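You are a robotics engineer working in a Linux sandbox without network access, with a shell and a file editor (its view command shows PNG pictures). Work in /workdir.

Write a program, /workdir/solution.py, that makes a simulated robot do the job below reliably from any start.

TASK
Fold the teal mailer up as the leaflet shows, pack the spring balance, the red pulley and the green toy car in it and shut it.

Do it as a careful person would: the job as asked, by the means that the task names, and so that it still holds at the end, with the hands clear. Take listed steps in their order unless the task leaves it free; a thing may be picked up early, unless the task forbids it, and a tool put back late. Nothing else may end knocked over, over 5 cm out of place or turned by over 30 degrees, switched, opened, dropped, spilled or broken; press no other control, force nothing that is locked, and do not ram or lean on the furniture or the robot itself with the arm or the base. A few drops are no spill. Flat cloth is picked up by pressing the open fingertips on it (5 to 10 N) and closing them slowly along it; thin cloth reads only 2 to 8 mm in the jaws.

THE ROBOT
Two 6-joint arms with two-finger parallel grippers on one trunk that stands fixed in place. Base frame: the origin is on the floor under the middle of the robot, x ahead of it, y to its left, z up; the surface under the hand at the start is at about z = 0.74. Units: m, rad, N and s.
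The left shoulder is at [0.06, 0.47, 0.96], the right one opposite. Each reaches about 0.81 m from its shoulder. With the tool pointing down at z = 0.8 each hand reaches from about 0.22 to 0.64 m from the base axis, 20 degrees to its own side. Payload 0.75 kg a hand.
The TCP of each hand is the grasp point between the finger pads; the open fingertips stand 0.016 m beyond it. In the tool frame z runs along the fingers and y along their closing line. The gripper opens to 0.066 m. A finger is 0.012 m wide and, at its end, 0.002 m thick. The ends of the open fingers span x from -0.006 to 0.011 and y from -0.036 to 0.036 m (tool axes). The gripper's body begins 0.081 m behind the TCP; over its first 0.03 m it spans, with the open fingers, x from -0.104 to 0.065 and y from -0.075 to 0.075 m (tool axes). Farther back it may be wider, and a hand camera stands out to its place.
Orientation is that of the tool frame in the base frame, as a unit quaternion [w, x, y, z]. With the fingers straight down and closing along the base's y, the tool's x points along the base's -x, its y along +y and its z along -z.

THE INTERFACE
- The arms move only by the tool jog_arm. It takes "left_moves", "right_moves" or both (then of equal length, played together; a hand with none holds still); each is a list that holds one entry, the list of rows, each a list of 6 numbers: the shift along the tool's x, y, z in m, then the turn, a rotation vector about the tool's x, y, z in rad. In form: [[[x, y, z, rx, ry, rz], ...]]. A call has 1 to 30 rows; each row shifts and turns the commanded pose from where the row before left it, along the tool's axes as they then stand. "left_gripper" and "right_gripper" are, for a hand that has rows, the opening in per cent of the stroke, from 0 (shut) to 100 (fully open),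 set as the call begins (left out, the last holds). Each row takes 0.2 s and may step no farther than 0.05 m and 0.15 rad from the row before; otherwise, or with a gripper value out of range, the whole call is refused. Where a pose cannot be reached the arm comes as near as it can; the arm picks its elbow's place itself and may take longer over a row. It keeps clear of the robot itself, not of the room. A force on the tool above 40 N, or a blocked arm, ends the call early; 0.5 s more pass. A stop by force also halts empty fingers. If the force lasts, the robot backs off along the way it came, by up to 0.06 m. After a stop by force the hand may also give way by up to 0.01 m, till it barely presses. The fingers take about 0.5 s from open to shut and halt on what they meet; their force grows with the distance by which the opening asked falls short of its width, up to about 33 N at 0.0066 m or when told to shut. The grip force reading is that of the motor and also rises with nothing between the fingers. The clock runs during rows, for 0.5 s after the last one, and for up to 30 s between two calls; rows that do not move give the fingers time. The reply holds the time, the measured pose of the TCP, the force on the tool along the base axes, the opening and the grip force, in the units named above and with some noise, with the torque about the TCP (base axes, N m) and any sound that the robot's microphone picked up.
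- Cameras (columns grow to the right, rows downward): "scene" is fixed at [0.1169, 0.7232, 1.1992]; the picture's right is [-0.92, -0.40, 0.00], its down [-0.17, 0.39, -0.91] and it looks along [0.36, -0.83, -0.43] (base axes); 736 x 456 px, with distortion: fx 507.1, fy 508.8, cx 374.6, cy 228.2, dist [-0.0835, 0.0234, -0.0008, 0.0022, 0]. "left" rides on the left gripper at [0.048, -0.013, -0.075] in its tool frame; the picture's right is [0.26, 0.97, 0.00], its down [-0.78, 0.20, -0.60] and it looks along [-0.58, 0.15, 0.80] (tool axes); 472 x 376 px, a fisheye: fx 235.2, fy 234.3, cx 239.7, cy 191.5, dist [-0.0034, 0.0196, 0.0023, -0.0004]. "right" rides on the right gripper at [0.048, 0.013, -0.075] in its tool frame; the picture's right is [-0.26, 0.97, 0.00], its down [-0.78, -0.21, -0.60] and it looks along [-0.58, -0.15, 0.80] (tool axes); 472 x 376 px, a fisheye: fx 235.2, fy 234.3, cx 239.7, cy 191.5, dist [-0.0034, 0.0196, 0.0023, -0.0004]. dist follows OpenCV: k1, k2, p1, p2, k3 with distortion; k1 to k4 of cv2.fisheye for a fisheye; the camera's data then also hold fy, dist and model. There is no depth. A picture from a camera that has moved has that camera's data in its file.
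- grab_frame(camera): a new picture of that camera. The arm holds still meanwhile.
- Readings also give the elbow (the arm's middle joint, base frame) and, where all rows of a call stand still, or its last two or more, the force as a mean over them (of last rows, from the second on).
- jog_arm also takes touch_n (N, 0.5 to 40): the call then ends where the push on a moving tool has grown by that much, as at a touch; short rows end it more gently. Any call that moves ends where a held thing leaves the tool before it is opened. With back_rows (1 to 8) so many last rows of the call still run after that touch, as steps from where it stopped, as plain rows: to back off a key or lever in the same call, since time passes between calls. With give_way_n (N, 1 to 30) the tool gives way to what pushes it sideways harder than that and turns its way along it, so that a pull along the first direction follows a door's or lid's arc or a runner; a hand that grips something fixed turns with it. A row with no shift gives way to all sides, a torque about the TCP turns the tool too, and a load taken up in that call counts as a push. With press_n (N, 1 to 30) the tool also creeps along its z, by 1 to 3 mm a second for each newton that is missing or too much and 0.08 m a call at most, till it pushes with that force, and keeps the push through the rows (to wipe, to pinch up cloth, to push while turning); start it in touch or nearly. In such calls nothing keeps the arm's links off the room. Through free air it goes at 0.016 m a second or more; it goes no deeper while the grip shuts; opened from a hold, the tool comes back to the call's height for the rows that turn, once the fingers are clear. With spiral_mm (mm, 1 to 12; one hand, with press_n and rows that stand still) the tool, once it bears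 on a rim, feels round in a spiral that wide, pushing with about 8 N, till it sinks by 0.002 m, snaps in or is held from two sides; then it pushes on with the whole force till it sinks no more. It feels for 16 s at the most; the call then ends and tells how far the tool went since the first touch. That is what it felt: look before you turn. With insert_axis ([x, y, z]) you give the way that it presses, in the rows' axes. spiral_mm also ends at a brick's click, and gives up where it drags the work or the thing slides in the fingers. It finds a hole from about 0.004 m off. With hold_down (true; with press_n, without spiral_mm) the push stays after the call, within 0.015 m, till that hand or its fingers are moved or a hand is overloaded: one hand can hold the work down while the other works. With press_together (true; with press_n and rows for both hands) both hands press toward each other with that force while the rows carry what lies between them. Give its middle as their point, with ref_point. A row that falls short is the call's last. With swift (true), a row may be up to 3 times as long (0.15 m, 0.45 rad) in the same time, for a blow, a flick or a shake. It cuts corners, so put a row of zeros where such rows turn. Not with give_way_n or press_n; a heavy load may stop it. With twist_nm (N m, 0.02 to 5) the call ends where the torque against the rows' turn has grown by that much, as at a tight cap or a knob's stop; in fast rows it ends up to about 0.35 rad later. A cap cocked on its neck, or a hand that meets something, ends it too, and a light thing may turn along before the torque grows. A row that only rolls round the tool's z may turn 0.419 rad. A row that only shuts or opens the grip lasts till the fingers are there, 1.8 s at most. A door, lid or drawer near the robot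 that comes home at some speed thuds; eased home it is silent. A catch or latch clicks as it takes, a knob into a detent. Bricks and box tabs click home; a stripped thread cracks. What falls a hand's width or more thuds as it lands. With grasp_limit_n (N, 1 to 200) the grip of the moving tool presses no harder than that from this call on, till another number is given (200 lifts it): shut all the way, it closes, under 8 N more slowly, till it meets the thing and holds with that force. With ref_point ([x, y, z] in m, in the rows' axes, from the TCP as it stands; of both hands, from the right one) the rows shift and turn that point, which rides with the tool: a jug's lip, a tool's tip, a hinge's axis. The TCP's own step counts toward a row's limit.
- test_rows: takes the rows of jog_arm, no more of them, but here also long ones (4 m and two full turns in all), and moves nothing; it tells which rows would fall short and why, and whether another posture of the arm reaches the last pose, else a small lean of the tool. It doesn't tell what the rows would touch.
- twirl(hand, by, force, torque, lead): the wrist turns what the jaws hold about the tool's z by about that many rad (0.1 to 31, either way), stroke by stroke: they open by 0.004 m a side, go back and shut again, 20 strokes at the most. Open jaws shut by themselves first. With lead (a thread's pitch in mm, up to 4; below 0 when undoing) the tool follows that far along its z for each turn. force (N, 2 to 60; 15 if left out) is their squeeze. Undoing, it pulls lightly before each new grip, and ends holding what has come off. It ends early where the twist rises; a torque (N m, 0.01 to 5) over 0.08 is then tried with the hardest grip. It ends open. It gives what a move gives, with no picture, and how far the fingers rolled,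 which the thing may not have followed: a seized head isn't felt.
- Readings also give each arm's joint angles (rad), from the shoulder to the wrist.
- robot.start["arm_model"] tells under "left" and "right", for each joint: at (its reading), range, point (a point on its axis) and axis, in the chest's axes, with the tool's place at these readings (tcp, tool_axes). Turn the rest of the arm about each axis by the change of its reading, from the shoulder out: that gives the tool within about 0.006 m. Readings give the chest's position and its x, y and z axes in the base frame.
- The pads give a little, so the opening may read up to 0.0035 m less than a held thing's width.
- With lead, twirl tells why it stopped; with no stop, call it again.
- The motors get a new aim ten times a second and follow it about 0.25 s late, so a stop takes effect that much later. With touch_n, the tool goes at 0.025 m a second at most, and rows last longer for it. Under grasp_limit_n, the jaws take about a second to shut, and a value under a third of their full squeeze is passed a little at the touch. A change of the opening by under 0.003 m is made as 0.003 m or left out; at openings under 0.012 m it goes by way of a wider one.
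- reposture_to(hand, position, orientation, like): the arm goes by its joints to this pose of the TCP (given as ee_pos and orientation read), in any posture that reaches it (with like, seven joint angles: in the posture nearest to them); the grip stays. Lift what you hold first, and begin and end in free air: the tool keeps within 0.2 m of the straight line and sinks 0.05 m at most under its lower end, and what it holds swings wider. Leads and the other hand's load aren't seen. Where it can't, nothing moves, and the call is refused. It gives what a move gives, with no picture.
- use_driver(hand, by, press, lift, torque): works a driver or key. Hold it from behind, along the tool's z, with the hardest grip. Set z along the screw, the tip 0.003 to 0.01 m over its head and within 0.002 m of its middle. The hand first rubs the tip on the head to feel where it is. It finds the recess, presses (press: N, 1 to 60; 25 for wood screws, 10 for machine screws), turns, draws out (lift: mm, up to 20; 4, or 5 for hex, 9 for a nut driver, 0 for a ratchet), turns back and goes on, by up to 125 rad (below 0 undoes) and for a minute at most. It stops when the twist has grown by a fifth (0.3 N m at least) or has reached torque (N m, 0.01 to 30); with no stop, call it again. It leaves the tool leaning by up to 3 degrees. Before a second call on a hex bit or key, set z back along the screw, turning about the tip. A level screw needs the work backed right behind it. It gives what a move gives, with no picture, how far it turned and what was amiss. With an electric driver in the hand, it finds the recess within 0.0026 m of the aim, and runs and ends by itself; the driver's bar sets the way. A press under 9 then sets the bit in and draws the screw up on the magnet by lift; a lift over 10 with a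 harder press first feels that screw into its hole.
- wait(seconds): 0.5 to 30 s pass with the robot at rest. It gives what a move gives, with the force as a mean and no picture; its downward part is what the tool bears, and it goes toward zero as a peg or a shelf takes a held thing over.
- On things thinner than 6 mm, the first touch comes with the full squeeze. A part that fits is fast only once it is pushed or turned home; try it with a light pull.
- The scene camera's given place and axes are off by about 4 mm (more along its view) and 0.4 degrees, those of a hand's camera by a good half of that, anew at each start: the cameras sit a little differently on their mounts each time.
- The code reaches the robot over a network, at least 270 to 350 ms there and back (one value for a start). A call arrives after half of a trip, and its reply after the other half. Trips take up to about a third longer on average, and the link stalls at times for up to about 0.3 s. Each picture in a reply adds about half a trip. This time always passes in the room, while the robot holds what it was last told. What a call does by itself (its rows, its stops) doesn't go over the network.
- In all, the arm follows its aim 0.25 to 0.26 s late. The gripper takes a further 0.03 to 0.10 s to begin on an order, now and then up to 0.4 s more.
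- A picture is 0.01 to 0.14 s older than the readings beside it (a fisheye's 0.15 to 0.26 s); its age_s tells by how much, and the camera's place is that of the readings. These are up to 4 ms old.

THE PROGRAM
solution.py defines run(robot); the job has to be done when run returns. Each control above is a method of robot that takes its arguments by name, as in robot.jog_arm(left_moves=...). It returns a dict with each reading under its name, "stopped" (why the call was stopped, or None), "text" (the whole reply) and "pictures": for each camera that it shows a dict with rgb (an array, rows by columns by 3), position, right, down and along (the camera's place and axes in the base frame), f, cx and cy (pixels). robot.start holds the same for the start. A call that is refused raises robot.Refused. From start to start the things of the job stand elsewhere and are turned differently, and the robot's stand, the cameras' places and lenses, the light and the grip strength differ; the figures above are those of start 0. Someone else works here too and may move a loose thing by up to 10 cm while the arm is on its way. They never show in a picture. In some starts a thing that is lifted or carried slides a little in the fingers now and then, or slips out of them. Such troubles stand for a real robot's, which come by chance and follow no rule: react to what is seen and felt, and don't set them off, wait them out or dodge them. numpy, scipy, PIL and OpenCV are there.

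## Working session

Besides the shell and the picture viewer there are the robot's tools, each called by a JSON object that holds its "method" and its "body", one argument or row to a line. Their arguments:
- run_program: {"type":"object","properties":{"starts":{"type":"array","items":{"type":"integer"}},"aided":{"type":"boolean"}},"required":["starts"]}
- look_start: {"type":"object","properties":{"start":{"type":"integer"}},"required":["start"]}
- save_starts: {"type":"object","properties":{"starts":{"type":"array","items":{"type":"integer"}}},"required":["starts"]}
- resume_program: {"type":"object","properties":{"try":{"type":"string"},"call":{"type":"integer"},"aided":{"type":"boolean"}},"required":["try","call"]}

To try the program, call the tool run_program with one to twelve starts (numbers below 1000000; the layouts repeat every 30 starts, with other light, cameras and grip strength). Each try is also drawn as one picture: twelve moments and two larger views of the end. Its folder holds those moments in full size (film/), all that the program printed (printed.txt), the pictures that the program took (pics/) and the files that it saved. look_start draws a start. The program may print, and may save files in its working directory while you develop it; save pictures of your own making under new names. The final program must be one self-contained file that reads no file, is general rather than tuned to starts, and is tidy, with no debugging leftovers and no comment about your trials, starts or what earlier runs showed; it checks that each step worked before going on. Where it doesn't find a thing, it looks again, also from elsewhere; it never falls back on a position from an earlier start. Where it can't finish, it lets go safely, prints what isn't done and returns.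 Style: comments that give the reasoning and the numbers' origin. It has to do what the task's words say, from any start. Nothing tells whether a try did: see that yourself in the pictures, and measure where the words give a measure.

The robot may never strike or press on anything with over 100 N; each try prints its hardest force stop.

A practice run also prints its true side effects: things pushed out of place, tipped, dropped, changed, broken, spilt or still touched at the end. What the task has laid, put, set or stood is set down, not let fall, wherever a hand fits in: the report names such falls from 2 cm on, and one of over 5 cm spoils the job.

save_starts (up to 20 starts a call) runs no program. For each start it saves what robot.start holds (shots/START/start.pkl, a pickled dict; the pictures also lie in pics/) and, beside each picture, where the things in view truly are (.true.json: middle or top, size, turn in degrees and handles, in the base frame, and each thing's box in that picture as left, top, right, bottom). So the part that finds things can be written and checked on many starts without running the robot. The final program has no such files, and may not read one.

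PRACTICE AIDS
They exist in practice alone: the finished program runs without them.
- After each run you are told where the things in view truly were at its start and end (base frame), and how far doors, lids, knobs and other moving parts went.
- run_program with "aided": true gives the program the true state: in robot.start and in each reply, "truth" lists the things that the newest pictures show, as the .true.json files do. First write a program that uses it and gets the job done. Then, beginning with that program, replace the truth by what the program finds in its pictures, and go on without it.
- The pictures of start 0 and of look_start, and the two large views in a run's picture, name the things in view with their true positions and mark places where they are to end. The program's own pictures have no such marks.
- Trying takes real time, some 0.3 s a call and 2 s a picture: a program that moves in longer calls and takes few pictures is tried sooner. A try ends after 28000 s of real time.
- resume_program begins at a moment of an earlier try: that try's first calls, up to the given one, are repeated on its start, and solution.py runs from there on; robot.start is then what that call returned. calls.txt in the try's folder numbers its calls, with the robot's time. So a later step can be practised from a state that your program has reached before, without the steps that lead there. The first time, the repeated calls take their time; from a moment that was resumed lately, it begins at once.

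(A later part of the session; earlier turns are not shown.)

```bash
cd /workdir && cat dev/model.py dev/track.py
```

```text
TH=3.0
def mirror(poly,su,sv): return [(u*su,v*sv) for u,v in poly]
def make_panels():
    # name: parent, pivot (u,v), axis (u,v), outline; the outline's closing edge is the hinge
    P={'base':(None,(0,0),(1,0),[(-54,-88.2),(54,-88.2),(54,88.2),(-54,88.2)])}
    notch=[(-113+10*np.cos(a),10*np.sin(a)) for a in np.linspace(-np.pi/2,np.pi/2,5)]
    P['front']=('base',(-54,0),(0,1),[(-54,-85),(-113,-85)]+notch+[(-113,85),(-54,85)])
    P['back']=('base',(54,0),(0,-1),[(54,-85),(113,-85),(113,85),(54,85)])
    P['lid']=('back',(113,0),(0,-1),[(113,-76.7),(217.7,-76.7),(217.7,76.7),(113,76.7)])
    t=[(217.7,72.5),(254,72),(263,69),(269.5,62.5),(272,53)]
    P['tuck']=('lid',(217.7,0),(0,-1),mirror(t,1,-1)+t[::-1])
    for s,n in((1,'L'),(-1,'R')):
        ear=[(58,85),(58,130),(61,134),(94.5,134),(108.5,110),(110.5,85)]
        P['fear'+n]=('front',(0,85*s),(s,0),mirror(ear,-1,s))
        P['bear'+n]=('back',(0,85*s),(s,0),mirror(ear,1,s))
        P['outer'+n]=('base',(0,88.2*s),(s,0),mirror([(-55,88.2),(-55,147.3),(55,147.3),(55,88.2)],1,s))
        P['top'+n]=('outer'+n,(0,147.3*s),(s,0),mirror([(-51.5,147.3),(-51.5,154.1),(51.5,154.1),(51.5,147.3)],1,s))
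        P['inner'+n]=('top'+n,(0,154.1*s),(s,0),mirror([(-51.5,154.1),(-48.5,212),(48.5,212),(51.5,154.1)],1,s))
        P['wing'+n]=('lid',(0,76.7*s),(s,0),mirror([(115,76.7),(118,90),(128,104),(160,127),(194,127),(211,76.7)],1,s))
    return P
PANELS=make_panels()
def frames(ang):
    F={}
    for n,(par,piv,ax,_) in PANELS.items():
        if par is None: F[n]=np.eye(4); continue
        R=rotv(np.radians(ang.get(n,0.))*A(*ax,0)); p=A(*piv,TH/2)/1e3
        F[n]=F[par]@T_(R,p-R@p)
    return F
def inside(poly,q):
    a=np.asarray(poly,float); b=np.roll(a,-1,0)
    x,y=q[:,0,None],q[:,1,None]
    c=((a[:,1]>y)!=(b[:,1]>y))&(x<(b[:,0]-a[:,0])*(y-a[:,1])/(b[:,1]-a[:,1]+1e-12)+a[:,0])
    return c.sum(1)%2==1
def make_rim(step=3.):
    out={}
    for n,(_,_,_,poly) in PANELS.items():
        pts=[];nrm=[]
        for a,b in zip(np.array(poly,float),np.roll(np.array(poly,float),-1,0)):
            l=np.linalg.norm(b-a); k=max(1,int(l/step)); q=a+(b-a)*((np.arange(k)+.5)/k)[:,None]
            e=A(b[1]-a[1],a[0]-b[0])/l
            if inside(poly,((a+b)/2+e*.2)[None])[0]: e=-e
            free=np.ones(k,bool)
            for m in PANELS:
                if m!=n: free&=~inside(PANELS[m][3],q+e*1.)
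            pts.append(q[free]); nrm.append(np.tile(e,(free.sum(),1)))
        out[n]=(np.vstack(pts)/1e3,np.vstack(nrm))
    return out
RIM=make_rim()
def first_hit(F,o,d):
    best=np.full(len(d),np.inf); who=np.full(len(d),-1)
    for i,(n,(_,_,_,poly)) in enumerate(PANELS.items()):
        Ti=inv(F[n]); oo=app(Ti,o); dd=d@Ti[:3,:3].T
        t=(TH/2e3-oo[2])/(dd[:,2]+1e-12); q=(oo+dd*t[:,None])[:,:2]*1e3
        ok=(t>0)&(t<best)&inside(poly,q); best[ok]=t[ok]; who[ok]=i
    return best,who
def tealness(rgb):
    f=cv2.GaussianBlur(rgb.astype(np.float32),(0,0),.6)
    return ((f[...,1]+f[...,2])/2-f[...,0])/(f.sum(2)/3+15)
def sample(im,p): return cv2.remap(im,p[...,0].astype(np.float32),p[...,1].astype(np.float32),cv2.INTER_LINEAR,borderMode=cv2.BORDER_CONSTANT,borderValue=float('nan'))
def outline(c,C,ang):
    """C: camera in the mailer frame. Visible rim points against non-mailer background."""
    F=frames(ang); o=C[:3,3]; N=[];Q=[];P=[];E=[]
    for n,(q,e) in RIM.items():
        if not len(q): continue
        z=TH/1e3 if app(inv(F[n]),o)[2]>TH/2e3 else 0.
        q3=np.c_[q,np.full(len(q),z)]; N+=[n]*len(q); Q.append(q3); P.append(app(F[n],q3)); E.append(np.c_[e,np.zeros(len(e))]@F[n][:3,:3].T)
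    N=np.array(N);Q=np.vstack(Q);P=np.vstack(P);E=np.vstack(E)
    Tn=np.vstack([np.cross(np.c_[RIM[n][1],np.zeros(len(RIM[n][1]))],[0,0,1])@F[n][:3,:3].T for n in RIM if len(RIM[n][0])])
    p=proj(c,P,C); t=proj(c,P+Tn*1e-3,C)-p; nn=np.c_[t[:,1],-t[:,0]]; nn/=np.linalg.norm(nn,axis=1,keepdims=True)+1e-9
    nn*=np.sign(((proj(c,P+E*1e-3,C)-p)*nn).sum(1))[:,None]
    H,W=c['rgb'].shape[:2]; ok=(p[:,0]>3)&(p[:,0]<W-4)&(p[:,1]>3)&(p[:,1]<H-4)&(app(inv(C),P)[:,2]>.01)
    N,Q,P,p,nn=N[ok],Q[ok],P[ok],p[ok],nn[ok]
    d=P-o; r=np.linalg.norm(d,axis=1); t,_=first_hit(F,o,d/r[:,None]); seen=t>r-.008
    _,w=first_hit(F,o,rays_c(c,p+nn*5)@C[:3,:3].T)
    return N,Q,P,p,nn,seen,w<0
def find_edges(teal,bright,p,nn,reach):
    s=np.arange(-reach-3,reach+3.01,.5); pts=p[:,None]+nn[:,None]*s[None,:,None]
    v=sample(teal,pts); g=v[:,:-6]-v[:,6:]; sc=s[3:-3]
    g=np.nan_to_num(g); k=np.argmax(g*(1-.3*(sc/reach)**2),1); i=np.arange(len(k)); k=np.clip(k,1,len(sc)-2)
    a,b,cc=g[i,k-1],g[i,k],g[i,k+1]; off=sc[k]+.25*np.clip((a-cc)/(a-2*b+cc-1e-9),-1,1)
    br=sample(bright,pts); outv=br[i,np.minimum(k+9,len(s)-1)]; inv_=br[i,np.maximum(k-3,0)]
    return off,(b>.12)&(outv>inv_*.9)
def fit_cam(c,C,ang={},reaches=(25,12,6,3,3)):
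    teal=tealness(c['rgb']); bright=c['rgb'].astype(np.float32).mean(2)
    for reach in reaches:
        N,Q,P,p,nn,seen,bg=outline(c,C,ang); k=seen&bg; N,Q,P,p,nn=N[k],Q[k],P[k],p[k],nn[k]
        off,ok=find_edges(teal,bright,p,nn,reach); N,Q,P,tg,nn=N[ok],Q[ok],P[ok],(p+nn*off[:,None])[ok],nn[ok]
        f=lambda x:((proj(c,P,C@T_(rotv(x[:3]),x[3:]))-tg)*nn).sum(1)
        r=least_squares(f,np.zeros(6),loss='cauchy',f_scale=reach/5,x_scale=[1,1,1,.2,.2,.2]); C=C@T_(rotv(r.x[:3]),r.x[3:])
    return C,r.fun,N,Q,tg
def draw(c,C,ang={},sc=2,tg=None):
    im=cv2.resize(c['rgb'][...,::-1].copy(),None,fx=sc,fy=sc,interpolation=cv2.INTER_CUBIC)
    N,Q,P,p,nn,seen,bg=outline(c,C,ang)
    for q,b in zip(p[seen],bg[seen]): cv2.circle(im,tuple(int(v) for v in((q+.5)*sc-.5)*16),12,(0,0,255) if b else(255,0,255),-1,cv2.LINE_AA,4)
    return im
NAMES=list(PANELS)
def lineage(n): return [] if n=='base' else lineage(PANELS[n][0])+[n]
MOVES=np.array([[m in lineage(n) for m in NAMES] for n in NAMES])
def make_border(step=3.):
    """points round every panel: panel number, place, outward normal, and whether the card is cut there (else folded)"""
    rows=[]
    for i,(n,(_,_,_,poly)) in enumerate(PANELS.items()):
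        for a,b in zip(np.array(poly,float),np.roll(np.array(poly,float),-1,0)):
            l=np.linalg.norm(b-a); k=max(1,int(l/step)); q=a+(b-a)*((np.arange(k)+.5)/k)[:,None]; e=A(b[1]-a[1],a[0]-b[0])/l
            if inside(poly,((a+b)/2+e*.2)[None])[0]: e=-e
            cut=~np.any([inside(PANELS[m][3],q+e*.3) for m in PANELS if m!=n],0)
            rows+=[(i,*p/1e3,TH/2e3,*e,0,c) for p,c in zip(q,cut)]
    r=np.array(rows); return r[:,0].astype(int),r[:,1:4],r[:,4:7],r[:,7]>0
B_PANEL,B_POINT,B_OUT,B_CUT=make_border()
def border(F):
    T=np.array([F[n] for n in NAMES])[B_PANEL]; R=T[:,:3,:3]
    return np.einsum('nij,nj->ni',R,B_POINT)+T[:,:3,3],np.einsum('nij,nj->ni',R,B_OUT),R[:,:,2]
def rows_unit(v): return v/(np.linalg.norm(v,axis=1,keepdims=True)+1e-12)
def dots(a,b): return (a*b).sum(1)
class View:
    def __init__(s,c,C):
        s.c=c; s.C=C; s.teal=tealness(c['rgb']); s.bright=cv2.GaussianBlur(c['rgb'].astype(np.float32).mean(2),(0,0),.6)
        s.dark=(s.bright<.42*np.percentile(s.bright[s.teal<.2],70))&(abs(s.teal)<.25)
        s.vote=np.where(s.teal>TEAL,1,np.where(s.dark,0,-1)).astype(np.float32)[::2,::2].copy()
    def cover(s,M,P):
        """mm^2 of teal less other things under the card's silhouette"""
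        C=inv(M)@s.C; Pc=app(inv(C),P); p=np.round(proj_c(s.c,Pc)*8).astype(np.int32); m=np.zeros(s.vote.shape,np.uint8)
        for i in range(len(NAMES)): cv2.fillPoly(m,[p[B_PANEL[::3]==i]],1,shift=4)
        return s.vote[m>0].sum()*(2e3*max(np.linalg.norm(C[:3,3]),.2)/s.c['f'])**2
    def edges(s,M,F):
        """model points where teal must end: against the background (step) or at a brown cut edge before more teal (band)"""
        c=s.c; C=inv(M)@s.C; o=C[:3,3]; P,E,N=border(F); ray=rows_unit(P-o); N=N*-np.sign(dots(N,ray))[:,None]
        w=rows_unit(np.cross(np.cross(E,N),ray)); w*=np.sign(dots(w,E))[:,None]
        face=P+np.where(B_CUT[:,None],N,w)*TH/2e3; p=proj(c,face,C); H,W=s.teal.shape
        k=(p[:,0]>3)&(p[:,0]<W-4)&(p[:,1]>3)&(p[:,1]<H-4)&(app(inv(C),P)[:,2]>.02)
        P,face,p,w,ray,cut,who,N=P[k],face[k],p[k],w[k],ray[k],B_CUT[k],B_PANEL[k],N[k]
        t=proj(c,face+np.cross(w,ray)*1e-3,C)-p; t=proj(c,face+np.cross(E[k],N)*1e-3,C)-p; n=rows_unit(np.c_[t[:,1],-t[:,0]]); n*=np.sign(dots(proj(c,face+w*1e-3,C)-p,n))[:,None]
        width=np.where(cut,dots(proj(c,P-N*TH/2e3,C)-p,n),0); hit=lambda q:first_hit(F,o,rays_c(c,q)@C[:3,:3].T)
        near,owner=hit(p-n*2.5); far,beyond=hit(p+n*(np.maximum(width,0)+3)[:,None]); r=np.linalg.norm(P-o,axis=1)
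        step=(beyond<0)&(owner==who); band=(beyond>=0)&(owner==who)&(width>1.1)&(far>r-.004); k=step|band
        return who[k],np.where(band[:,None],P,face)[k],(p+n*(band*width/2)[:,None])[k],n[k],(band*width)[k]
    def search(s,p,n,width,reach):
        """offset of the best edge along each normal, its strength, and whether the robot hides the place"""
        d=np.arange(-reach,reach+.1,.5); half=(width/2+1.5)[:,None]; at=lambda im,x:sample(im,p[:,None]+n[:,None]*x[...,None])
        mid,inner,outer=at(s.teal,d+0*half),at(s.teal,d-half),at(s.teal,d+half); dark=at(s.dark.astype(np.float32),d+half+1)>.5
        g=np.nan_to_num(np.where(width[:,None]>0,np.minimum(inner,outer)-mid,np.where(outer<TEAL,1,.3)*(inner-outer)))*~dark
        k=np.clip(np.argmax(g*(1-.4*(d/reach)**2),1),1,len(d)-2); i=np.arange(len(k)); a,b,c=g[i,k-1],g[i,k],g[i,k+1]
        return d[k]+.25*np.clip((a-c)/(a-2*b+c-1e-9),-1,1),b,dark[:,len(d)//2]
    def support(s,M,F,reach=2):
        who,P,p,n,width=s.edges(M,F)
        if not len(p): return who,np.zeros(0)
        _,g,dark=s.search(p,n,width,reach); return who[~dark],np.clip(g[~dark]/.2,0,1)
def cover(views,M,ang):
    P=border(frames(ang))[0][::3]; return sum(v.cover(M,P) for v in views)
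def merit(views,M,ang):
    F=frames(ang); return cover(views,M,ang)/30+sum((v.support(M,F)[1]-.4).sum() for v in views)
def shifted(M,x): return M@T_(rotv([0,0,x[2]]),(x[0],x[1],0))
def slide(views,M,ang,step):
    """pattern search on the silhouette"""
    best=cover(views,M,ang)
    while step>.002:
        s,m=max(((cover(views,m,ang),m) for d in np.r_[np.eye(3),-np.eye(3)]*(step,step,step/.12) for m in[shifted(M,d)]),key=lambda t:t[0])
        if s>best: best,M=s,m
        else: step/=2
    return M
def refine(views,M,ang,loose,reaches=(7,4,3,2,2)):
    """Gauss-Newton on the edges: place, turn, every crease, and a little play in each camera's pose"""
    k=len(NAMES); sigma=np.r_[.01,.01,.06,np.radians([20 if n in loose else 3 for n in NAMES]),np.tile([.002]*3+[.0006]*3,len(views))]
    x=np.zeros(len(sigma)); C0=[v.C for v in views]
    state=lambda:(shifted(M,x[:3]),{n:ang.get(n,0)+np.degrees(a) for n,a in zip(NAMES,x[3:]) if n!='base'})
    for reach in reaches:
        Mx,ax=state(); F=frames(ax); Js=[]; rs=[]
        for i,v in enumerate(views):
            at=3+k+6*i; v.C=C0[i]@small(x[at:at+6]); who,P,p,n,width=v.edges(Mx,F)
            if not len(p): continue
            o,g,_=v.search(p,n,width,reach); ok=g>.08; who,P,n,o=who[ok],P[ok],n[ok],o[ok]; C=inv(Mx)@v.C
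            p=proj(v.c,P,C); G=np.stack([dots(proj(v.c,P+d,C)-p,n)/1e-4 for d in np.eye(3)*1e-4],1); J=np.zeros((len(P),len(x)))
            turn=lambda axis,pivot:dots(G,np.cross(axis,P-pivot))
            J[:,:2]=G[:,:2]; J[:,2]=turn((0,0,1),0)
            for j,name in enumerate(NAMES[1:],1):
                _,piv,axis,_=PANELS[name]; J[:,3+j]=MOVES[who,j]*turn(F[name][:3,:3]@A(*axis,0),app(F[name],A(*piv,TH/2)/1e3))
            J[:,at:at+6]=-np.c_[np.stack([turn(a,C[:3,3]) for a in C[:3,:3].T],1),G@C[:3,:3]]; Js.append(J); rs.append(o)
        if not Js: break
        J,r=np.vstack(Js),np.concatenate(rs); d=np.zeros(len(x))
        for scale in(1,.5,.3,.3):
            w=1/(1+((r-J@d)/(scale*reach))**2)**2/1.5**2; info=(J.T*w)@J+np.diag(sigma**-2); d=np.linalg.solve(info,(J.T*w)@r-x/sigma**2)
        x+=d
    for v,C in zip(views,C0): v.C=C
    return state()
def fit_box(views,M,before,expect,other=None):
    if other: return max((fit_box(views,M,before,e) for e in(expect,other)),key=lambda r:merit(views,*r[:2]))
    return fit_one(views,M,before,expect)
def fit_one(views,M,before,expect):
    """the mailer's pose and crease angles; a step may have done all, part or none of what was expected of it"""
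    mix=lambda ang,keys,t:dict(ang,**{n:before.get(n,0)+t*(expect[n]-before.get(n,0)) for n in keys}); ang=dict(before,**expect)
    moved=[n for n in expect if abs(expect[n]-before.get(n,0))>12]; groups={}
    for n in moved: groups.setdefault(n[-1] if n[:-1] in('outer','top','inner') else n,[]).append(n)
    M,ang=max(((slide(views,M,a,.008),a) for a in([ang,mix(ang,moved,0)] if moved else[ang])),key=lambda s:cover(views,*s))
    if moved:
        M=refine(views,M,ang,moved,(7,4))[0]
        for keys in groups.values():
            span=max(abs(expect[n]-before.get(n,0)) for n in keys); ts=np.arange(0,1+25/span,7/span)
            ang=max((mix(ang,keys,t) for t in ts),key=lambda a:merit(views,M,a))
    M,ang=refine(views,M,ang,list(expect)); F=frames(ang); found=np.concatenate([v.support(M,F)[1] for v in views])
    return M,ang,(found>.5).sum(),len(found)
```

```bash
cd /workdir && cat dev/find.py dev/plan.py dev/fake.py; cat dev/o.sh dev/o2.sh dev/env.py dev/tt.py dev/p.sh dev/ed.py
```

```text
TEAL=.38
def top_view(c,C,im,z,lo,size,res):
    """im seen from above on the plane z; rows run along x, columns along y"""
    x,y=np.meshgrid(lo[0]+res*np.arange(size[0]),lo[1]+res*np.arange(size[1]),indexing='ij')
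    P=app(inv(C),np.stack([x.ravel(),y.ravel(),np.full(x.size,z)],1)); p=proj_c(c,P); p[P[:,2]<.01]=-9
    return sample(im,p.reshape(*size,2))
def match_blank(c,C,res=.005):
    lo=A(-.1,-.6); v=top_view(c,C,tealness(c['rgb']),TABLE,lo,(220,280),res); v=np.where(np.isnan(v),0,np.where(v>TEAL,1,-.3)).astype(np.float32); best=(0,None)
    for yaw in range(-180,180,5):
        k=np.zeros((125,125),np.uint8)
        for *_,poly in PANELS.values(): cv2.fillPoly(k,[np.round((np.array(poly)@Rz(yaw)[:2,:2].T/1e3/res+62)[:,::-1]*16).astype(np.int32)],1,shift=4)
        r=cv2.filter2D(v,-1,(2.*k-cv2.dilate(k,np.ones((7,7)))).astype(np.float32),borderType=cv2.BORDER_CONSTANT)/k.sum(); i=np.unravel_index(r.argmax(),r.shape)
        if r[i]>best[0]: best=(r[i],T_(Rz(yaw),(*(lo+res*A(*i)),TABLE)))
    return best
def blank_view(c,C,reaches):
    """the camera's pose over the flat blank and its weight, or None"""
    try: C=fit_cam(c,C,reaches=reaches)[0]
    except ValueError: return None
    N,Q,P,p,nn,seen,bg=outline(c,C,{}); k=seen&bg
    if k.sum()<80: return None
    off,ok=find_edges(tealness(c['rgb']),c['rgb'].astype(np.float32).mean(2),p[k],nn[k],3); ok&=abs(off)<1
    if ok.sum()<max(70,.3*k.sum()) or np.median(abs(off[ok]))>.48: return None
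    P,p,nn=P[k][ok],p[k][ok],nn[k][ok]
    J=np.array([((proj(c,P,C@small(d))-p)*nn).sum(1)/1e-5 for d in np.eye(6)*1e-5]).T
    S=np.linalg.inv(J.T@J/2.**2+np.eye(6))+np.diag([.003]*3+[.0005]*3)**2
    return dict(h=c['name'],q=c.get('q'),X=c.get('X',camT(c)),C=C,W=np.linalg.cholesky(np.linalg.inv(S)).T,n=(ok.sum(),k.sum(),np.median(abs(off[ok]))))
def add_view(g,c):
    C=g.cam_pose(c); v=blank_view(c,inv(g.M)@C,(12,8,5,3,3)) if g.M is not None else None
    if v is None:
        score,M=match_blank(c,C)
        v=blank_view(c,inv(M)@C,(20,12,6,3,3)) if score>.15 else None
    if v is None: return False
    if g.M is None:
        M=C@inv(v['C']); g.M=flat_pose((*M[:2,3],yaw_of(M))); g.epochs.append(g.M)
    g.views.append(dict(v,epoch=len(g.epochs)-1)); calibrate(g); return True
SIGMA=np.r_[np.tile(A(.02,.02,.025,.04,.04,.03,.004,.004,.004,.002,.002,.002),2),.005,.005,.005,.004,.004,.008]
def calibrate(g):
    def res(x):
        o=[x[:30]/SIGMA]; Ms=[flat_pose(m) for m in x[30:].reshape(-1,3)]
        for v in g.views:
            y=x[:12] if v['h']=='left' else x[12:24]
            C=v['X']@small(x[24:30]) if v['h']=='scene' else fk(v['h'],v['q']+y[:6])@v['X']@small(y[6:])
            o.append(v['W']@log6(inv(Ms[v['epoch']]@v['C'])@C))
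        return np.concatenate(o)
    x=np.concatenate([np.r_[a.dq,log6(a.mount)] for a in g.arm.values()]+[log6(g.scene)]+[(*M[:2,3],yaw_of(M)) for M in g.epochs])
    r=least_squares(res,x,loss='soft_l1',f_scale=2.,x_scale=.01,max_nfev=25); x=r.x
    for a,y in zip(g.arm.values(),(x[:12],x[12:24])): a.dq=y[:6]; a.mount=small(y[6:]); a.goal=a.true()
    g.scene=small(x[24:30]); g.epochs=[flat_pose(m) for m in x[30:].reshape(-1,3)]; g.M=g.epochs[-1]
    g.misfit=np.sqrt((r.fun[30:].reshape(-1,6)**2).mean(1))
def survey_pose(M,h,dx,dy,z,lean,roll):
    s=-SIGN[h]; p=A(M[0,3]+dx,M[1,3]+dy*s,z)
    for _ in range(40):
        T=T_(toolR((lean[0],-s*lean[1],-1),(-np.cos(roll),-s*np.sin(roll),0)),p); q=ik(h,T)
        if q is not None and q[2]>.55 and q[1]<1.1: break
        p=p+unit((shoulder(h)-p)*[1,1,0])*.01
    return T
FAR=((.02,.06,.98,(0,.3),0),(.04,.02,.9,(-.2,.45),-.6),(.02,0,.86,(-.1,.7),.3))
NEAR=((.05,0,.93,(-.3,.45),0),(.07,.04,.85,(-.3,.15),-1.2),(.04,-.02,.84,(-.1,.8),-.2),(.08,0,.86,(-.3,.7),1.0),(.11,.0,.86,(-.5,.5),0))
def park(g,h): return T_(toolR((0,.3*SIGN[h],-1),(-1,0,0)),(.35,np.clip(g.M[1,3]-SIGN[h]*.27,-.3,.42),.97))
def survey(g,h,poses,M):
    for p in poses:
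        g.move(**{h:survey_pose(M,h,*p)},tag='_survey',free=True,step=.045,turn=.14); add_view(g,g.look(h,'cal'))
def colours(rgb):
    f=cv2.GaussianBlur(rgb.astype(np.float32),(0,0),.6)+6; l=np.log(f); a,b=l[...,0]-l[...,1],l[...,1]-l[...,2]
    grey=(f.mean(2)>70)&(f.max(2)<250)&(np.hypot(a,b)<.22)
    if grey.sum()>500: a,b=a-np.median(a[grey]),b-np.median(b[grey])
    return a,b,f.mean(2)
BOARD=.022
CAR,PULLEY,BALANCE='green toy car','red pulley','spring balance'
GOODS={CAR:((76,30,20),lambda a,b:(a<-.22)&(b>.2)),PULLEY:((42,20,17),lambda a,b:a-2*np.maximum(b,0)>.33),BALANCE:((93,20,17),lambda a,b:(b>.55)&(a>0)&(a<.42))}
def wood(a,b): return (a>.1)&(a<.42)&(b>.17)
def blobs(c,C,test,S,reach,res,bridge):
    """outlines of the patches of one colour, laid on the plane z=0 of frame S, within reach of its origin"""
    a,b,_=colours(c['rgb']); n=int(2*reach/res); m=top_view(c,inv(S)@C,test(a,b).astype(np.float32),0,(-reach,-reach),(n,n),res)>.5
    k=int(bridge/res)|1; whole=cv2.morphologyEx(m.astype(np.uint8),cv2.MORPH_CLOSE,cv2.getStructuringElement(cv2.MORPH_ELLIPSE,(k,k)))
    out=cv2.findContours(whole,cv2.RETR_EXTERNAL,cv2.CHAIN_APPROX_SIMPLE)[0]
    return [cv2.convexHull((res*o[:,0,::-1]-reach).astype(np.float32))[:,0] for o in out if len(o)>3]
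def rectangle(hull):
    """pose (x along the long side), length and width in mm"""
    p=cv2.boxPoints(cv2.minAreaRect(hull*1e3)).astype(float); e=sorted((p[1]-p[0],p[2]-p[1]),key=np.linalg.norm)
    return T_(rotv([0,0,np.arctan2(e[1][1],e[1][0])]),(*p.mean(0)/1e3,0)),np.linalg.norm(e[1]),np.linalg.norm(e[0])
DESK=T_(p=(.42,-.15,TABLE+BOARD))
def find_board(c,C):
    o=max(blobs(c,C,wood,DESK,.35,.002,.004),key=cv2.contourArea,default=None)
    if o is not None and cv2.contourArea(o)>.01: P,l,w=rectangle(o); return DESK@P,l,w
def find_good(c,C,name,S,reach):
    """pose of the thing's foot on the plane of frame S, or None"""
    (length,width,height),test=GOODS[name]; best,least=None,45
    for o in blobs(c,C,test,S@T_(p=(0,0,height/2e3)),reach,.001,.022):
        P,l,w=rectangle(o); miss=np.hypot(l-length,w-width)
        if l>.5*length and miss<least: best,least=S@P,miss
    if best is not None and name==PULLEY:
        red=top_view(c,inv(best)@C,colours(c['rgb'])[0],height/1e3,(-.015,-.004),(31,9),.001)
        if np.nanmean(red[:13])<np.nanmean(red[-13:]): best=best@T_(Rz(180))
    return best
from scipy.spatial import cKDTree
def prism(a,b):
    """points on the edges between two rectangles (x0,x1,y0,y1,depth behind the fingertips), tool frame"""
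    p,q=([(r[i],r[j],16-r[4]) for i,j in((0,2),(1,2),(1,3),(0,3))] for r in(a,b))
    pairs=list(zip(p,q))+[(c[i-1],c[i]) for c in(p,q) for i in range(4)]
    return np.unique(np.vstack([np.linspace(s,e,int(np.linalg.norm(A(*s)-e)/16)+2) for s,e in pairs]).round(),axis=0)/1e3
FINGER=np.vstack([prism((-3,8,0,2,0),(-24,27,5,25,60)),prism((-24,27,5,25,60),(-20,20,6,26,92))])
BODY=np.vstack([prism((-22,22,-76,76,92),(-22,22,-76,76,122)),prism((22,65,-25,25,91),(22,65,-25,25,111)),prism((-102,-60,-22,22,112),(-114,-40,-22,22,160)),prism((-36,30,-22,22,122),(-35,35,-35,35,235))])
LOAD=prism((-65,65,-15,15,-8),(-65,65,-15,15,16))
BOUNDS={n:(A(*np.min(p[3],0),0)/1e3,A(*np.max(p[3],0),TH)/1e3) for n,p in PANELS.items()}
def shell(h,q,gap,loaded=False):
    T,elbow,wrist=fk(h,q,True); f=FINGER+(0,gap/2,0); fore=np.linspace(wrist,elbow,8)
    return np.vstack([app(T,np.vstack([f,f*(1,-1,1),BODY]+[LOAD]*loaded))]+[fore+d for d in np.r_[np.eye(3),-np.eye(3)]*.035])
def outside(P,lo,hi): return np.linalg.norm(np.maximum(np.maximum(lo-P,P-hi),0),axis=-1)
def card(g): return [(inv(g.M@F),*BOUNDS[n]) for n,F in frames(g.ang).items()]
def off_card(g,h,T,gap):
    q=ik(h,T)
    if q is None or q[2]<.3: return -1
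    P=shell(h,q,gap); return min(outside(app(F,P),lo,hi).min() for F,lo,hi in card(g)[1:])
def obstacles(g,h):
    """boxes (frame, low corner, high corner) and the other arm"""
    I=np.eye(4); boxes=[(I,A(-9,-9,-9),A(9,9,TABLE)),(I,A(-9,-9,0),A(.175,9,.835)),(I,A(.61,-.1,0),A(9,9,.98))]
    boxes+=card(g)
    if g.board is not None: boxes.append((inv(g.board),A(-.11,-.08,-.03),A(.11,.08,.03)))
    o=g.arm[OTHER[h]]; return boxes,cKDTree(shell(o.h,ik(o.h,o.goal),o.gap))
def clearance(room,P):
    boxes,other=room; d=other.query(P,distance_upper_bound=.06)[0]-.02
    for T,lo,hi in boxes: d=np.minimum(d,outside(app(T,P),lo,hi))
    return d.min(-1)
MARGIN=.022
def route(g,h,T,gap,loaded=False):
    """joint-space way to T, bent through up to two via poses where the straight one passes too near something"""
    a=g.arm[h]; room=obstacles(g,h); ends=[a.goal,T]; q0,q1=(ik(h,E) for E in ends)
    if q1 is None: raise Setback('out of reach')
    def way(via):
        qs=[q0]+[q for q in via if q is not None]+[q1]
        return np.array([p+(q-p)*t for p,q in zip(qs,qs[1:]) for t in steps(0,1,1/(max(abs((q-p)*(4,4,3,1.5,2,1)))/.1+1e-6))])
    def cost(via):
        qs=way(via); d=clearance(room,np.array([shell(h,q,gap,loaded) for q in qs]))
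        return (np.maximum(1-d/MARGIN,0)**3).sum()+.015*len(qs),d
    via=[None,None]; best,d=cost(via); least=min(MARGIN,d[-1],clearance(room,shell(h,q0,gap,loaded)))-.003
    for i in(1,0,1):
        if d.min()>least: break
        for du,dv,dz in itertools.product((0,-.04),(0,.06,.13,.2),(0,.05,.12)):
            q=ik(h,T_(p=g.M[:3,:3]@A(du,-SIGN[h]*dv,dz))@ends[i])
            if q is None or(q<QLO+.05).any() or(q>QHI-.05).any() or q[2]<.35: continue
            trial=[q if j==i else v for j,v in enumerate(via)]; c,e=cost(trial)
            if c<best: via,best,d=trial,c,e
    if d.min()<least-.002: g.say('tight route',h,round(d.min()*1e3),round(least*1e3))
    return [fk(h,q) for q in way(via)]
import sys,glob,os
src=''.join(open('/workdir/dev/'+f).read() for f in open('/workdir/dev/parts.txt').read().split()+['dbg.py']); exec(src)
class Fake:
    class Refused(Exception): pass
    def __init__(s): s.T={h:T_(DOWN,(.35,-SIGN[h]*.3,1.)) for h in HANDS}; s.gap={h:.066 for h in HANDS}; s.t=0; s.start=s.reply()
    def reply(s):
        r=dict(clock=s.t,stopped=None,text='heard: click')
        for h in HANDS: r.update({h+'_ee_pos':s.T[h][:3,3],h+'_orientation':R2q(s.T[h][:3,:3]),h+'_joint angles':[1]*7,h+'_finger_gap':s.gap[h],h+'_force':[0,0,0]})
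        return r
    def jog_arm(s,**kw):
        for h in HANDS:
            for row in kw.get(h+'_moves',[[]])[0]:
                s.T[h]=s.T[h]@T_(rotv(row[3:]),row[:3]); q=ik(h,s.T[h]); s.t+=.2
                if q is None or (q<QLO).any() or (q>QHI).any(): OUT.append('LIMIT %s %s'%(h,q))
            if h+'_gripper' in kw: s.gap[h]=max(kw[h+'_gripper']*.00066,GAP[0])
        s.t+=.9; return s.reply()
    def wait(s,seconds): s.t+=seconds; return s.reply()
GAP=[.002]
def observe(g,tag='',other=None,**expect):
    for h in HANDS:
        if not(g.held and g.held[0]==h): to_look(Hand(g,h))
    g.ang.update(expect); g.say('OBS',tag,round(g.r.t))
Hand.touch=lambda s,T,above=0:(s.go(T),1)[1]
Hand.bear=lambda s,F:None
Arm.plan=lambda s,Ts,comp=True,push=None:list(Ts)
Rig.look=lambda s,*a:None
Rig.cam_pose=lambda s,c:None
y=float(sys.argv[1]); g=Rig(Fake()); g.M=T_(Rz(float(sys.argv[2])),(float(sys.argv[3]) if len(sys.argv)>3 else .345,y,.74)); g.board=T_(Rz(37),(.4,min(y-.36,-.2),.762))
g.work=g.M; g.D=np.eye(4); WHERE={n:g.board@T_(Rz(90),(x,0,0)) for n,x in zip(GOODS,(.07,-.07,0))}
def find_good(c,C,name,S,reach): return S if reach==.09 else WHERE[name]
def log_good(*a): pass
def place(H,name,f=place): f(H,name); WHERE[name]=g.M@T_(Rz(-90),A(*PLACES[name][2:4],3)/1e3)
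def goods(*a,f=goods): GAP[0]=.02; f(*a); GAP[0]=.002
STAGES[6]=goods
Fake.reposture_to=lambda s,**k:s.reply()
if os.environ.get('FINE'):
    c=open('/workdir/dev/chk.py').read(); exec(c[c.index('def hexa'):]); move0=Rig.move; import inspect
    def move(s,left=None,right=None,**kw):
        for h,T in(('left',left),('right',right)):
            if T is None or not kw.get('free'): continue
            who=[f.function for f in inspect.stack()[1:5] if f.function not in('go','move')]
            if who[0] in('travel','settle'): continue
            T=[s.arm[h].goal]+(T if isinstance(T,list) else [T]); Ts=[inv(s.M)@between(a,b,t) for a,b in zip(T,T[1:]) for t in np.linspace(0,1,6)]; o=s.arm[OTHER[h]]
            check(h[0]+' '+'<'.join(who[:2]),h,Ts,s.ang,s.arm[h].gap*1e3,Ms=((*s.M[:2,3],np.degrees(yaw_of(s.M))),),lim=8,other=(inv(s.M)@o.goal,o.gap*1e3))
        return move0(s,left,right,**kw)
    Rig.move=move
t=time.time()
try: stages(g,1,99)
except Exception: traceback.print_exc()
last=''
for o in OUT:
    if 'OBS' in o: last=o
    elif any(k in o for k in('tight','LIMIT','setback')): print(last,'|',o[:80]); last=last
print(g.n,g.r.t,time.time()-t)
#!/bin/bash
# o.sh RUN [grep pattern] : out.txt of all tries of a run
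cd /workdir; r=${1:-$(ls runs | tail -1 | cut -c1-3)}
for d in $(ls -d runs/${r} 2>/dev/null || ls -d runs/${r}*); do echo $d; sed 's/M\[[^]]*\] y[-0-9.]* t0//;s/bear/b/g;s/fear/f/g;s/inner/i/g;s/outer/o/g;s/top\([LR]\)/t\1/g;s/wing/w/g;s/front:/F:/;s/back:/B:/;s/  */ /g;s/\[ /[/g' $d/out.txt | grep -E "${2:-.}" | cut -c1-${W:-170}; done
#!/bin/bash
# o2.sh RUN from to [regex to drop fields]
cd /workdir; W=260 dev/o.sh "$1" | awk -v a=$2 -v b=$3 '$1>=a && $1<=b' | grep -v -E '^[0-9]+ (bear|b|touch|anchor) ' | sed -E "s/(B|${4:-b[LR]|f[LR]}):-?[0-9]+ ?//g;s/M\[[^]]*\] //;s/\.([] ])/\1/g" | cut -c1-${WW:-130}
import sys,os,glob
for f in open('/workdir/dev/parts.txt').read().split(): exec(open('/workdir/dev/'+f).read())
np.set_printoptions(suppress=True,linewidth=200,precision=3)
def plots(series,out='/workdir/dev/z.png',cols=3,w=500,h=300):
    ims=[]
    for title,sets in series:
        im=np.full((h,w,3),255,np.uint8); X=np.concatenate([np.asarray(s[0],float) for s in sets]); Y=np.concatenate([np.asarray(s[1],float) for s in sets])
        x0,x1,y0,y1=X.min(),X.max()+1e-9,Y.min(),Y.max()+1e-9
        f=lambda x,y:(int(45+(x-x0)/(x1-x0)*(w-55)),int(h-20-(y-y0)/(y1-y0)*(h-40)))
        for t in np.linspace(0,1,5):
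            y=y0+t*(y1-y0); cv2.line(im,f(x0,y),f(x1,y),(220,220,220)); cv2.putText(im,'%.3g'%y,(0,f(x0,y)[1]+4),0,.4,(0,0,0))
            x=x0+t*(x1-x0); cv2.putText(im,'%.3g'%x,(f(x,y0)[0]-20,h-4),0,.4,(0,0,0))
        for k,s in enumerate(sets):
            col=[(0,0,255),(255,0,0),(0,160,0),(0,0,0),(255,0,255),(0,160,220)][k%6]
            for x,y in zip(s[0],s[1]): cv2.circle(im,f(x,y),2,col,-1)
        cv2.putText(im,title,(50,14),0,.5,(0,0,0)); ims.append(im)
    while len(ims)%cols: ims.append(np.full((h,w,3),255,np.uint8))
    cv2.imwrite(out,np.vstack([np.hstack(ims[i:i+cols]) for i in range(0,len(ims),cols)]))
def axes(h,q):
    s=SIGN[h]; T,e,w=fk(h,q,True); R=rotv([0,0,s*q[0]]); y=R[:,1]; f=unit(w-e)
    return np.array([[0,0,s],y,y,s*f,rotv(s*f*q[3])@y,s*T[:3,2]]),np.array([shoulder(h),shoulder(h),e,w,w,w]),T,e,w
def levers(h,q):
    ax,pt,T,e,w=axes(h,q); g=A(0,0,-1)
    pts=[(e,1),(w,2),(w+T[:3,2]*.1,5)]
    return np.array([[np.dot(np.cross(p-pt[j],g),ax[j]) if j<=m else 0 for p,m in pts]+[np.dot(np.cross(T[:3,0],g),ax[j])] for j in range(6)])
def true_M(truth):
    T={t['name']:t for t in truth}; m=T['teal mailer']; a=[];b=[]
    flat={'front wall':(-83.5,0),'back wall':(83.5,0),'left outer wall':(0,117.8),'right outer wall':(0,-117.8),'lid':(165.4,0),'left inner wall':(0,183.1),'right inner wall':(0,-183.1),'left front ear':(-82.1,108.7),'right front ear':(-82.1,-108.7),'left back ear':(82.1,108.7),'right back ear':(82.1,-108.7),'left wall top':(0,150.7),'right wall top':(0,-150.7)}
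    for n,p in flat.items():
        if 'teal mailer '+n in T: a.append(A(*p)/1e3); b.append(T['teal mailer '+n]['centre'][:2])
    a=np.array(a+[(0,0)]);b=np.array(b+[m['centre'][:2]]); ca,cb=a.mean(0),b.mean(0); u,v=a-ca,b-cb
    yaw=np.arctan2((u[:,0]*v[:,1]-u[:,1]*v[:,0]).sum(),(u*v).sum()); R=rotv([0,0,yaw])
    return T_(R,[*(cb-R[:2,:2]@ca),.74])
def load(run):
    L=pickle.load(open(glob.glob('/workdir/runs/%s'%run+('' if 'start' in run else '*'))[0]+'/log.pkl','rb'))['log']
    for r in L:
        if 'pic' in r and r['pic']['rgb'].ndim<3: r['pic']['rgb']=cv2.imdecode(r['pic']['rgb'],1)
    return L
exec(open('/workdir/dev/env.py').read())
exec(open('/workdir/dev/track.py').read())
def obs_of(run):
    L=load(run); out=[]; ang={}
    for i,r in enumerate(L):
        if 'obs' in r:
            pics=L[i-r['obs']:i]; out.append((r,pics))
    return out
def show(views,M,ang,sc=2):
    ims=[]
    for v in views:
        im=cv2.resize(v.c['rgb'][...,::-1].copy(),None,fx=sc,fy=sc,interpolation=cv2.INTER_CUBIC); who,P,p,n,w=v.edges(M,frames(ang))
        if len(p):
          o,g,dark=v.search(p,n,w,2)
          for q,ww,gg,dd in zip(p,w,g,dark): cv2.circle(im,tuple(int(x) for x in((q+.5)*sc-.5)*16),16,(255,0,0) if dd else (0,0,255) if gg<.1 else(0,255,255) if ww else(0,255,0),-1,cv2.LINE_AA,4)
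        c=np.clip(p.mean(0)*sc,300,np.array(im.shape[1::-1])-300).astype(int) if len(p) else(300,300); ims.append(im[c[1]-300:c[1]+300,c[0]-300:c[0]+300])
    while len(ims)<3: ims.append(ims[0]*0)
    return np.hstack(ims)
if __name__=='__main__':
  ims=[]
  for run in sys.argv[1].split(','):
    O=obs_of(run); before=None
    for r,pics in O:
        if before is None: before={} if r['tag']=='held' else dict(r['ang0'],outerR=0,topR=0,innerR=0)
        views=[View(p['pic'],p['T']) for p in pics if p['pic']['name']=='scene' or p['pic']['gap']>.05]
        expect={k:v for k,v in r['ang0'].items() if v==int(v) and isinstance(v,int)}; expect={k:v for k,v in expect.items() if abs(v-before.get(k,0))>2}
        t=time.time(); M,ang,good,n=fit_box(views,r['M0'],before,expect); d=log6(inv(r['Mt'])@M)
        print('%-10s %-8s %d %.1fs %d/%d dM %5.1f %5.1f %5.1f'%(run,r['tag'],len(views),time.time()-t,good,n,d[3]*1e3,d[4]*1e3,np.degrees(d[2])),' '.join('%s %.0f/%.0f'%(k,ang[k],v) for k,v in r['angt'].items() if k in ang and(abs(ang[k]-v)>2.5 or k in expect)))
        before=ang
        if len(sys.argv)>2 and r['tag'] in sys.argv[2].split(','): ims.append(show(views,M,ang))
  if ims: cv2.imwrite('/workdir/dev/z.png',np.vstack(ims))
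#!/bin/bash
# p.sh N cols scale [pattern] : montage of the last N pictures of the last run
cd /workdir; d=$(ls -d runs/${RUN}* | tail -1); python3 dev/mont.py dev/z.png $2 $3 $(ls $d/pics/*$4*.png | tail -$1)
def sub(f,*pairs):
    s=open(f).read()
    for a,b in pairs:
        assert s.count(a)==1,(f,a,s.count(a)); s=s.replace(a,b)
    open(f,'w').write(s)
def between(f,a,b,new):
    s=open(f).read(); i=s.index(a); j=s.index(b,i) if b else len(s); open(f,'w').write(s[:i]+new+s[j:])
```

```bash
cd /workdir && ls runs | tail -13; W=200 dev/o.sh 063_start6 | awk '$1>=690' | grep -v -E 'GOOD|hover' | tail -48 | sed -E 's/(F|B|[bfoti][LR]):-?[0-9]+ ?//g'
```

```text
062_start5
063_start1
063_start10
063_start11
063_start12
063_start15
063_start16
063_start17
063_start18
063_start19
063_start20
063_start3
063_start6
717 at r at[129.2 -303.5 28.9] e[-0.1 0.3 0.9] F[1 0 3] g40.0/0 lid:-30 tuck:42 wL:94 wR:94
718 grip r at[129.8 -304.4 28.5] e[0.5 -0.6 0.5] F[-5 -3 3] g18.9/28 lid:-30 tuck:42 wL:94 wR:94
720 lifted r at[127.7 -302.6 97. ] e[-1.4 0.7 -1. ] F[0 0 -4] g18.9/28 lid:-30 tuck:42 wL:94 wR:94
722 over r at[-11.5 -0.4 88.3] e[-0.5 -0.4 -2.7] F[-5 -9 0] g18.9/28 lid:-30 tuck:42 wL:94 wR:94
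726 slid -8.5
731 down r at[-11.1 -10.2 8.4] e[-0.1 -1.7 -2.6] F[-5 -8 2] g18.9/28 lid:-30 wR:94
732 open r at[-9.5 -6.4 13.8] e[1.5 2.1 2.8] F[6 8 -4] g29.0/0 lid:-30 wR:94
766 OBS packed 1019/1055 moved 0 -1 -0.0
766 == state goods
774 touch right 3.0 -0.8 9
775 b r at[-4.9 -82.1 61.6] e[0.3 -1.1 -1.5] F[3 5 12] g0.0/20 M[.355, .074, .742] y2.0 t1 lid:-30 tuck:42 wL:94 wR:94
777 OBS held 581/603 moved -0 -3 0.4 ERR 0.1 -3.6 0.0
780 lid0 l at[66.9 -18.3 149.8] e[2.4 1.7 0.3] F[7 -5 1] g0.0/20 tuck:54 wL:94 wR:94
781 lid30 l at[27.8 -15.5 146.4] e[13. 4.5 6.9] F[9 -4 2] g0.0/20 lid:16 tuck:16 wL:94 wR:94
782 lid50 l at[22.3 -13.5 145.6] e[32.1 6.5 24.3] F[14 -5 13] g0.0/20 lid:17 tuck:11 wL:94 wR:94
783 back l at[67.1 -14.9 148.1] e[2.6 5.1 -1.4] F[-4 4 -1] g0.0/21 lid:4 tuck:30 wL:94 wR:94
784 off l at[81.5 3.6 208. ] e[2. 3.6 -1.5] F[0 0 -4] g0.0/20 lid:4 tuck:30 wL:94 wR:94
788 OBS sw 548/566 moved -16 1 7.0 ERR -0.5 -3.2 -0.6 lid:3/4 tuck:34/30 /85
798 OBS released 963/992 moved 1 1 0.6 /85
800 at r at[-23.6 -87. 44.1] e[-3.6 -2.2 -1.9] F[-3 -5 2] g35.8/0 lid:4 tuck:30 wL:94 wR:94
803 pinch r at[-20.8 -84.3 46.1] e[-0.8 0.5 0.1] F[2 4 0] g8.6/28 lid:4 tuck:30 wL:94 wR:94
804 hold r at[-21. -85.1 45.7] e[-1. -0.3 -0.3] F[2 2 12] g8.6/28 lid:4 tuck:30 wL:94 wR:94
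806 OBS held 532/553 moved -0 -0 -0.6 ERR -0.1 -2.8 0.0
808 straighten r at[-32.5 -85. 45.3] e[-2.1 2.1 -0.7] F[-1 -3 2] g8.6/28 lid:4 tuck:30 wL:94 wR:94
816 OBS recentred 992/1028 moved -3 5 1.0
825 touch right 3.0 -0.8 9
826 b r at[-4.5 -83. 63. ] e[-0.3 -0.7 -0.2] F[1 3 14] g0.0/22 lid:3 tuck:30 wL:94 wR:94
828 OBS held 554/567 moved -0 -2 0.1 ERR 0.1 -2.7 0.0
833 fork75 l at[36.5 -5. 173.4] e[-0.7 -0. 0.5] F[-1 2 4] g39.0/0 lid:13 tuck:55 wL:94 wR:94
834 fork95 l at[34.2 -6.6 167. ] e[-2. -1.6 4.6] F[-1 1 10] g39.4/1 lid:16 tuck:67 wL:94 wR:94
835 fork107 l at[34.8 -6.7 164. ] e[-0.8 -1.7 7.8] F[-2 1 13] g35.0/2 lid:16 tuck:89 wL:94 wR:94
836 fork117 l at[33.3 -6.9 159.1] e[-1.5 -1.9 7.8] F[-4 3 16] g29.8/3 lid:19 tuck:114 wL:94 wR:94
837 in13 l at[16.5 -7.4 154.4] e[-3.7 -2.4 8.8] F[0 1 8] g29.4/1 lid:28 tuck:102 wL:94 wR:94
838 in23 l at[1.3 -8.1 143.3] e[-5.7 -3.1 6.1] F[1 -3 5] g29.3/1 lid:40 tuck:88 wL:94 wR:94
839 in32 l at[-11. -7.8 129.4] e[-6.8 -2.8 2.4] F[0 -3 3] g29.4/2 lid:50 tuck:89 wL:94 wR:94
840 in42 l at[-20.3 -7.7 115.9] e[-7. -2.7 0.8] F[0 -3 2] g32.8/1 lid:60 tuck:82 wL:94 wR:94
841 in52 l at[-27.5 -7.4 101.6] e[-7.5 -2.4 -0.3] F[-2 0 4] g32.8/1 lid:68 tuck:78 wL:94 wR:94
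842 in58 l at[-29.6 -7.5 92.9] e[-6.8 -2.5 -0.3] F[-2 0 4] g36.2/1 lid:74 tuck:76 wL:94 wR:94
843 in64 l at[-32. -7.1 83.4] e[-7.5 -2.1 -1. ] F[-2 -1 4] g36.0/1 lid:79 tuck:73 wL:94 wR:94
844 in70 l at[-32.7 -7.9 75.4] e[-7.7 -2.9 -0.1] F[-4 2 7] g39.4/1 lid:83 tuck:69 wL:94 wR:94
845 open l at[-38.8 1.5 78.5] e[2.8 1.5 -0.8] F[-1 3 2] g56.3/0 lid:73 tuck:58 wL:94 wR:94
852 lid78 l at[-41.7 1.4 76.6] e[2.4 1.4 -0.3] F[-2 4 3] g56.3/0 lid:78 tuck:58 wL:94 wR:94
853 lid84 l at[-42.4 1.6 73.6] e[2.8 1.6 0.2] F[-2 5 3] g56.3/0 lid:84 tuck:58 wL:94 wR:94
854 lid90 l at[-41.5 1.1 72.7] e[3.9 1.1 4.9] F[-5 8 11] g55.5/0 lid:86 tuck:45 wL:94 wR:94
859 pressed l at[-42.5 -0.9 72.6] e[2.9 -0.9 4.8] F[2 -4 0] g56.2/0 lid:87 tuck:41 wL:94 wR:94
865 OBS shut 617/634 moved 3 3 -2.1 lid:54/54 tuck:45/45
Error work:884 < shut:1007 < stages:1071 < main:1086 < run:1043 <run_path>.Stuck: shut
865 == state end
```

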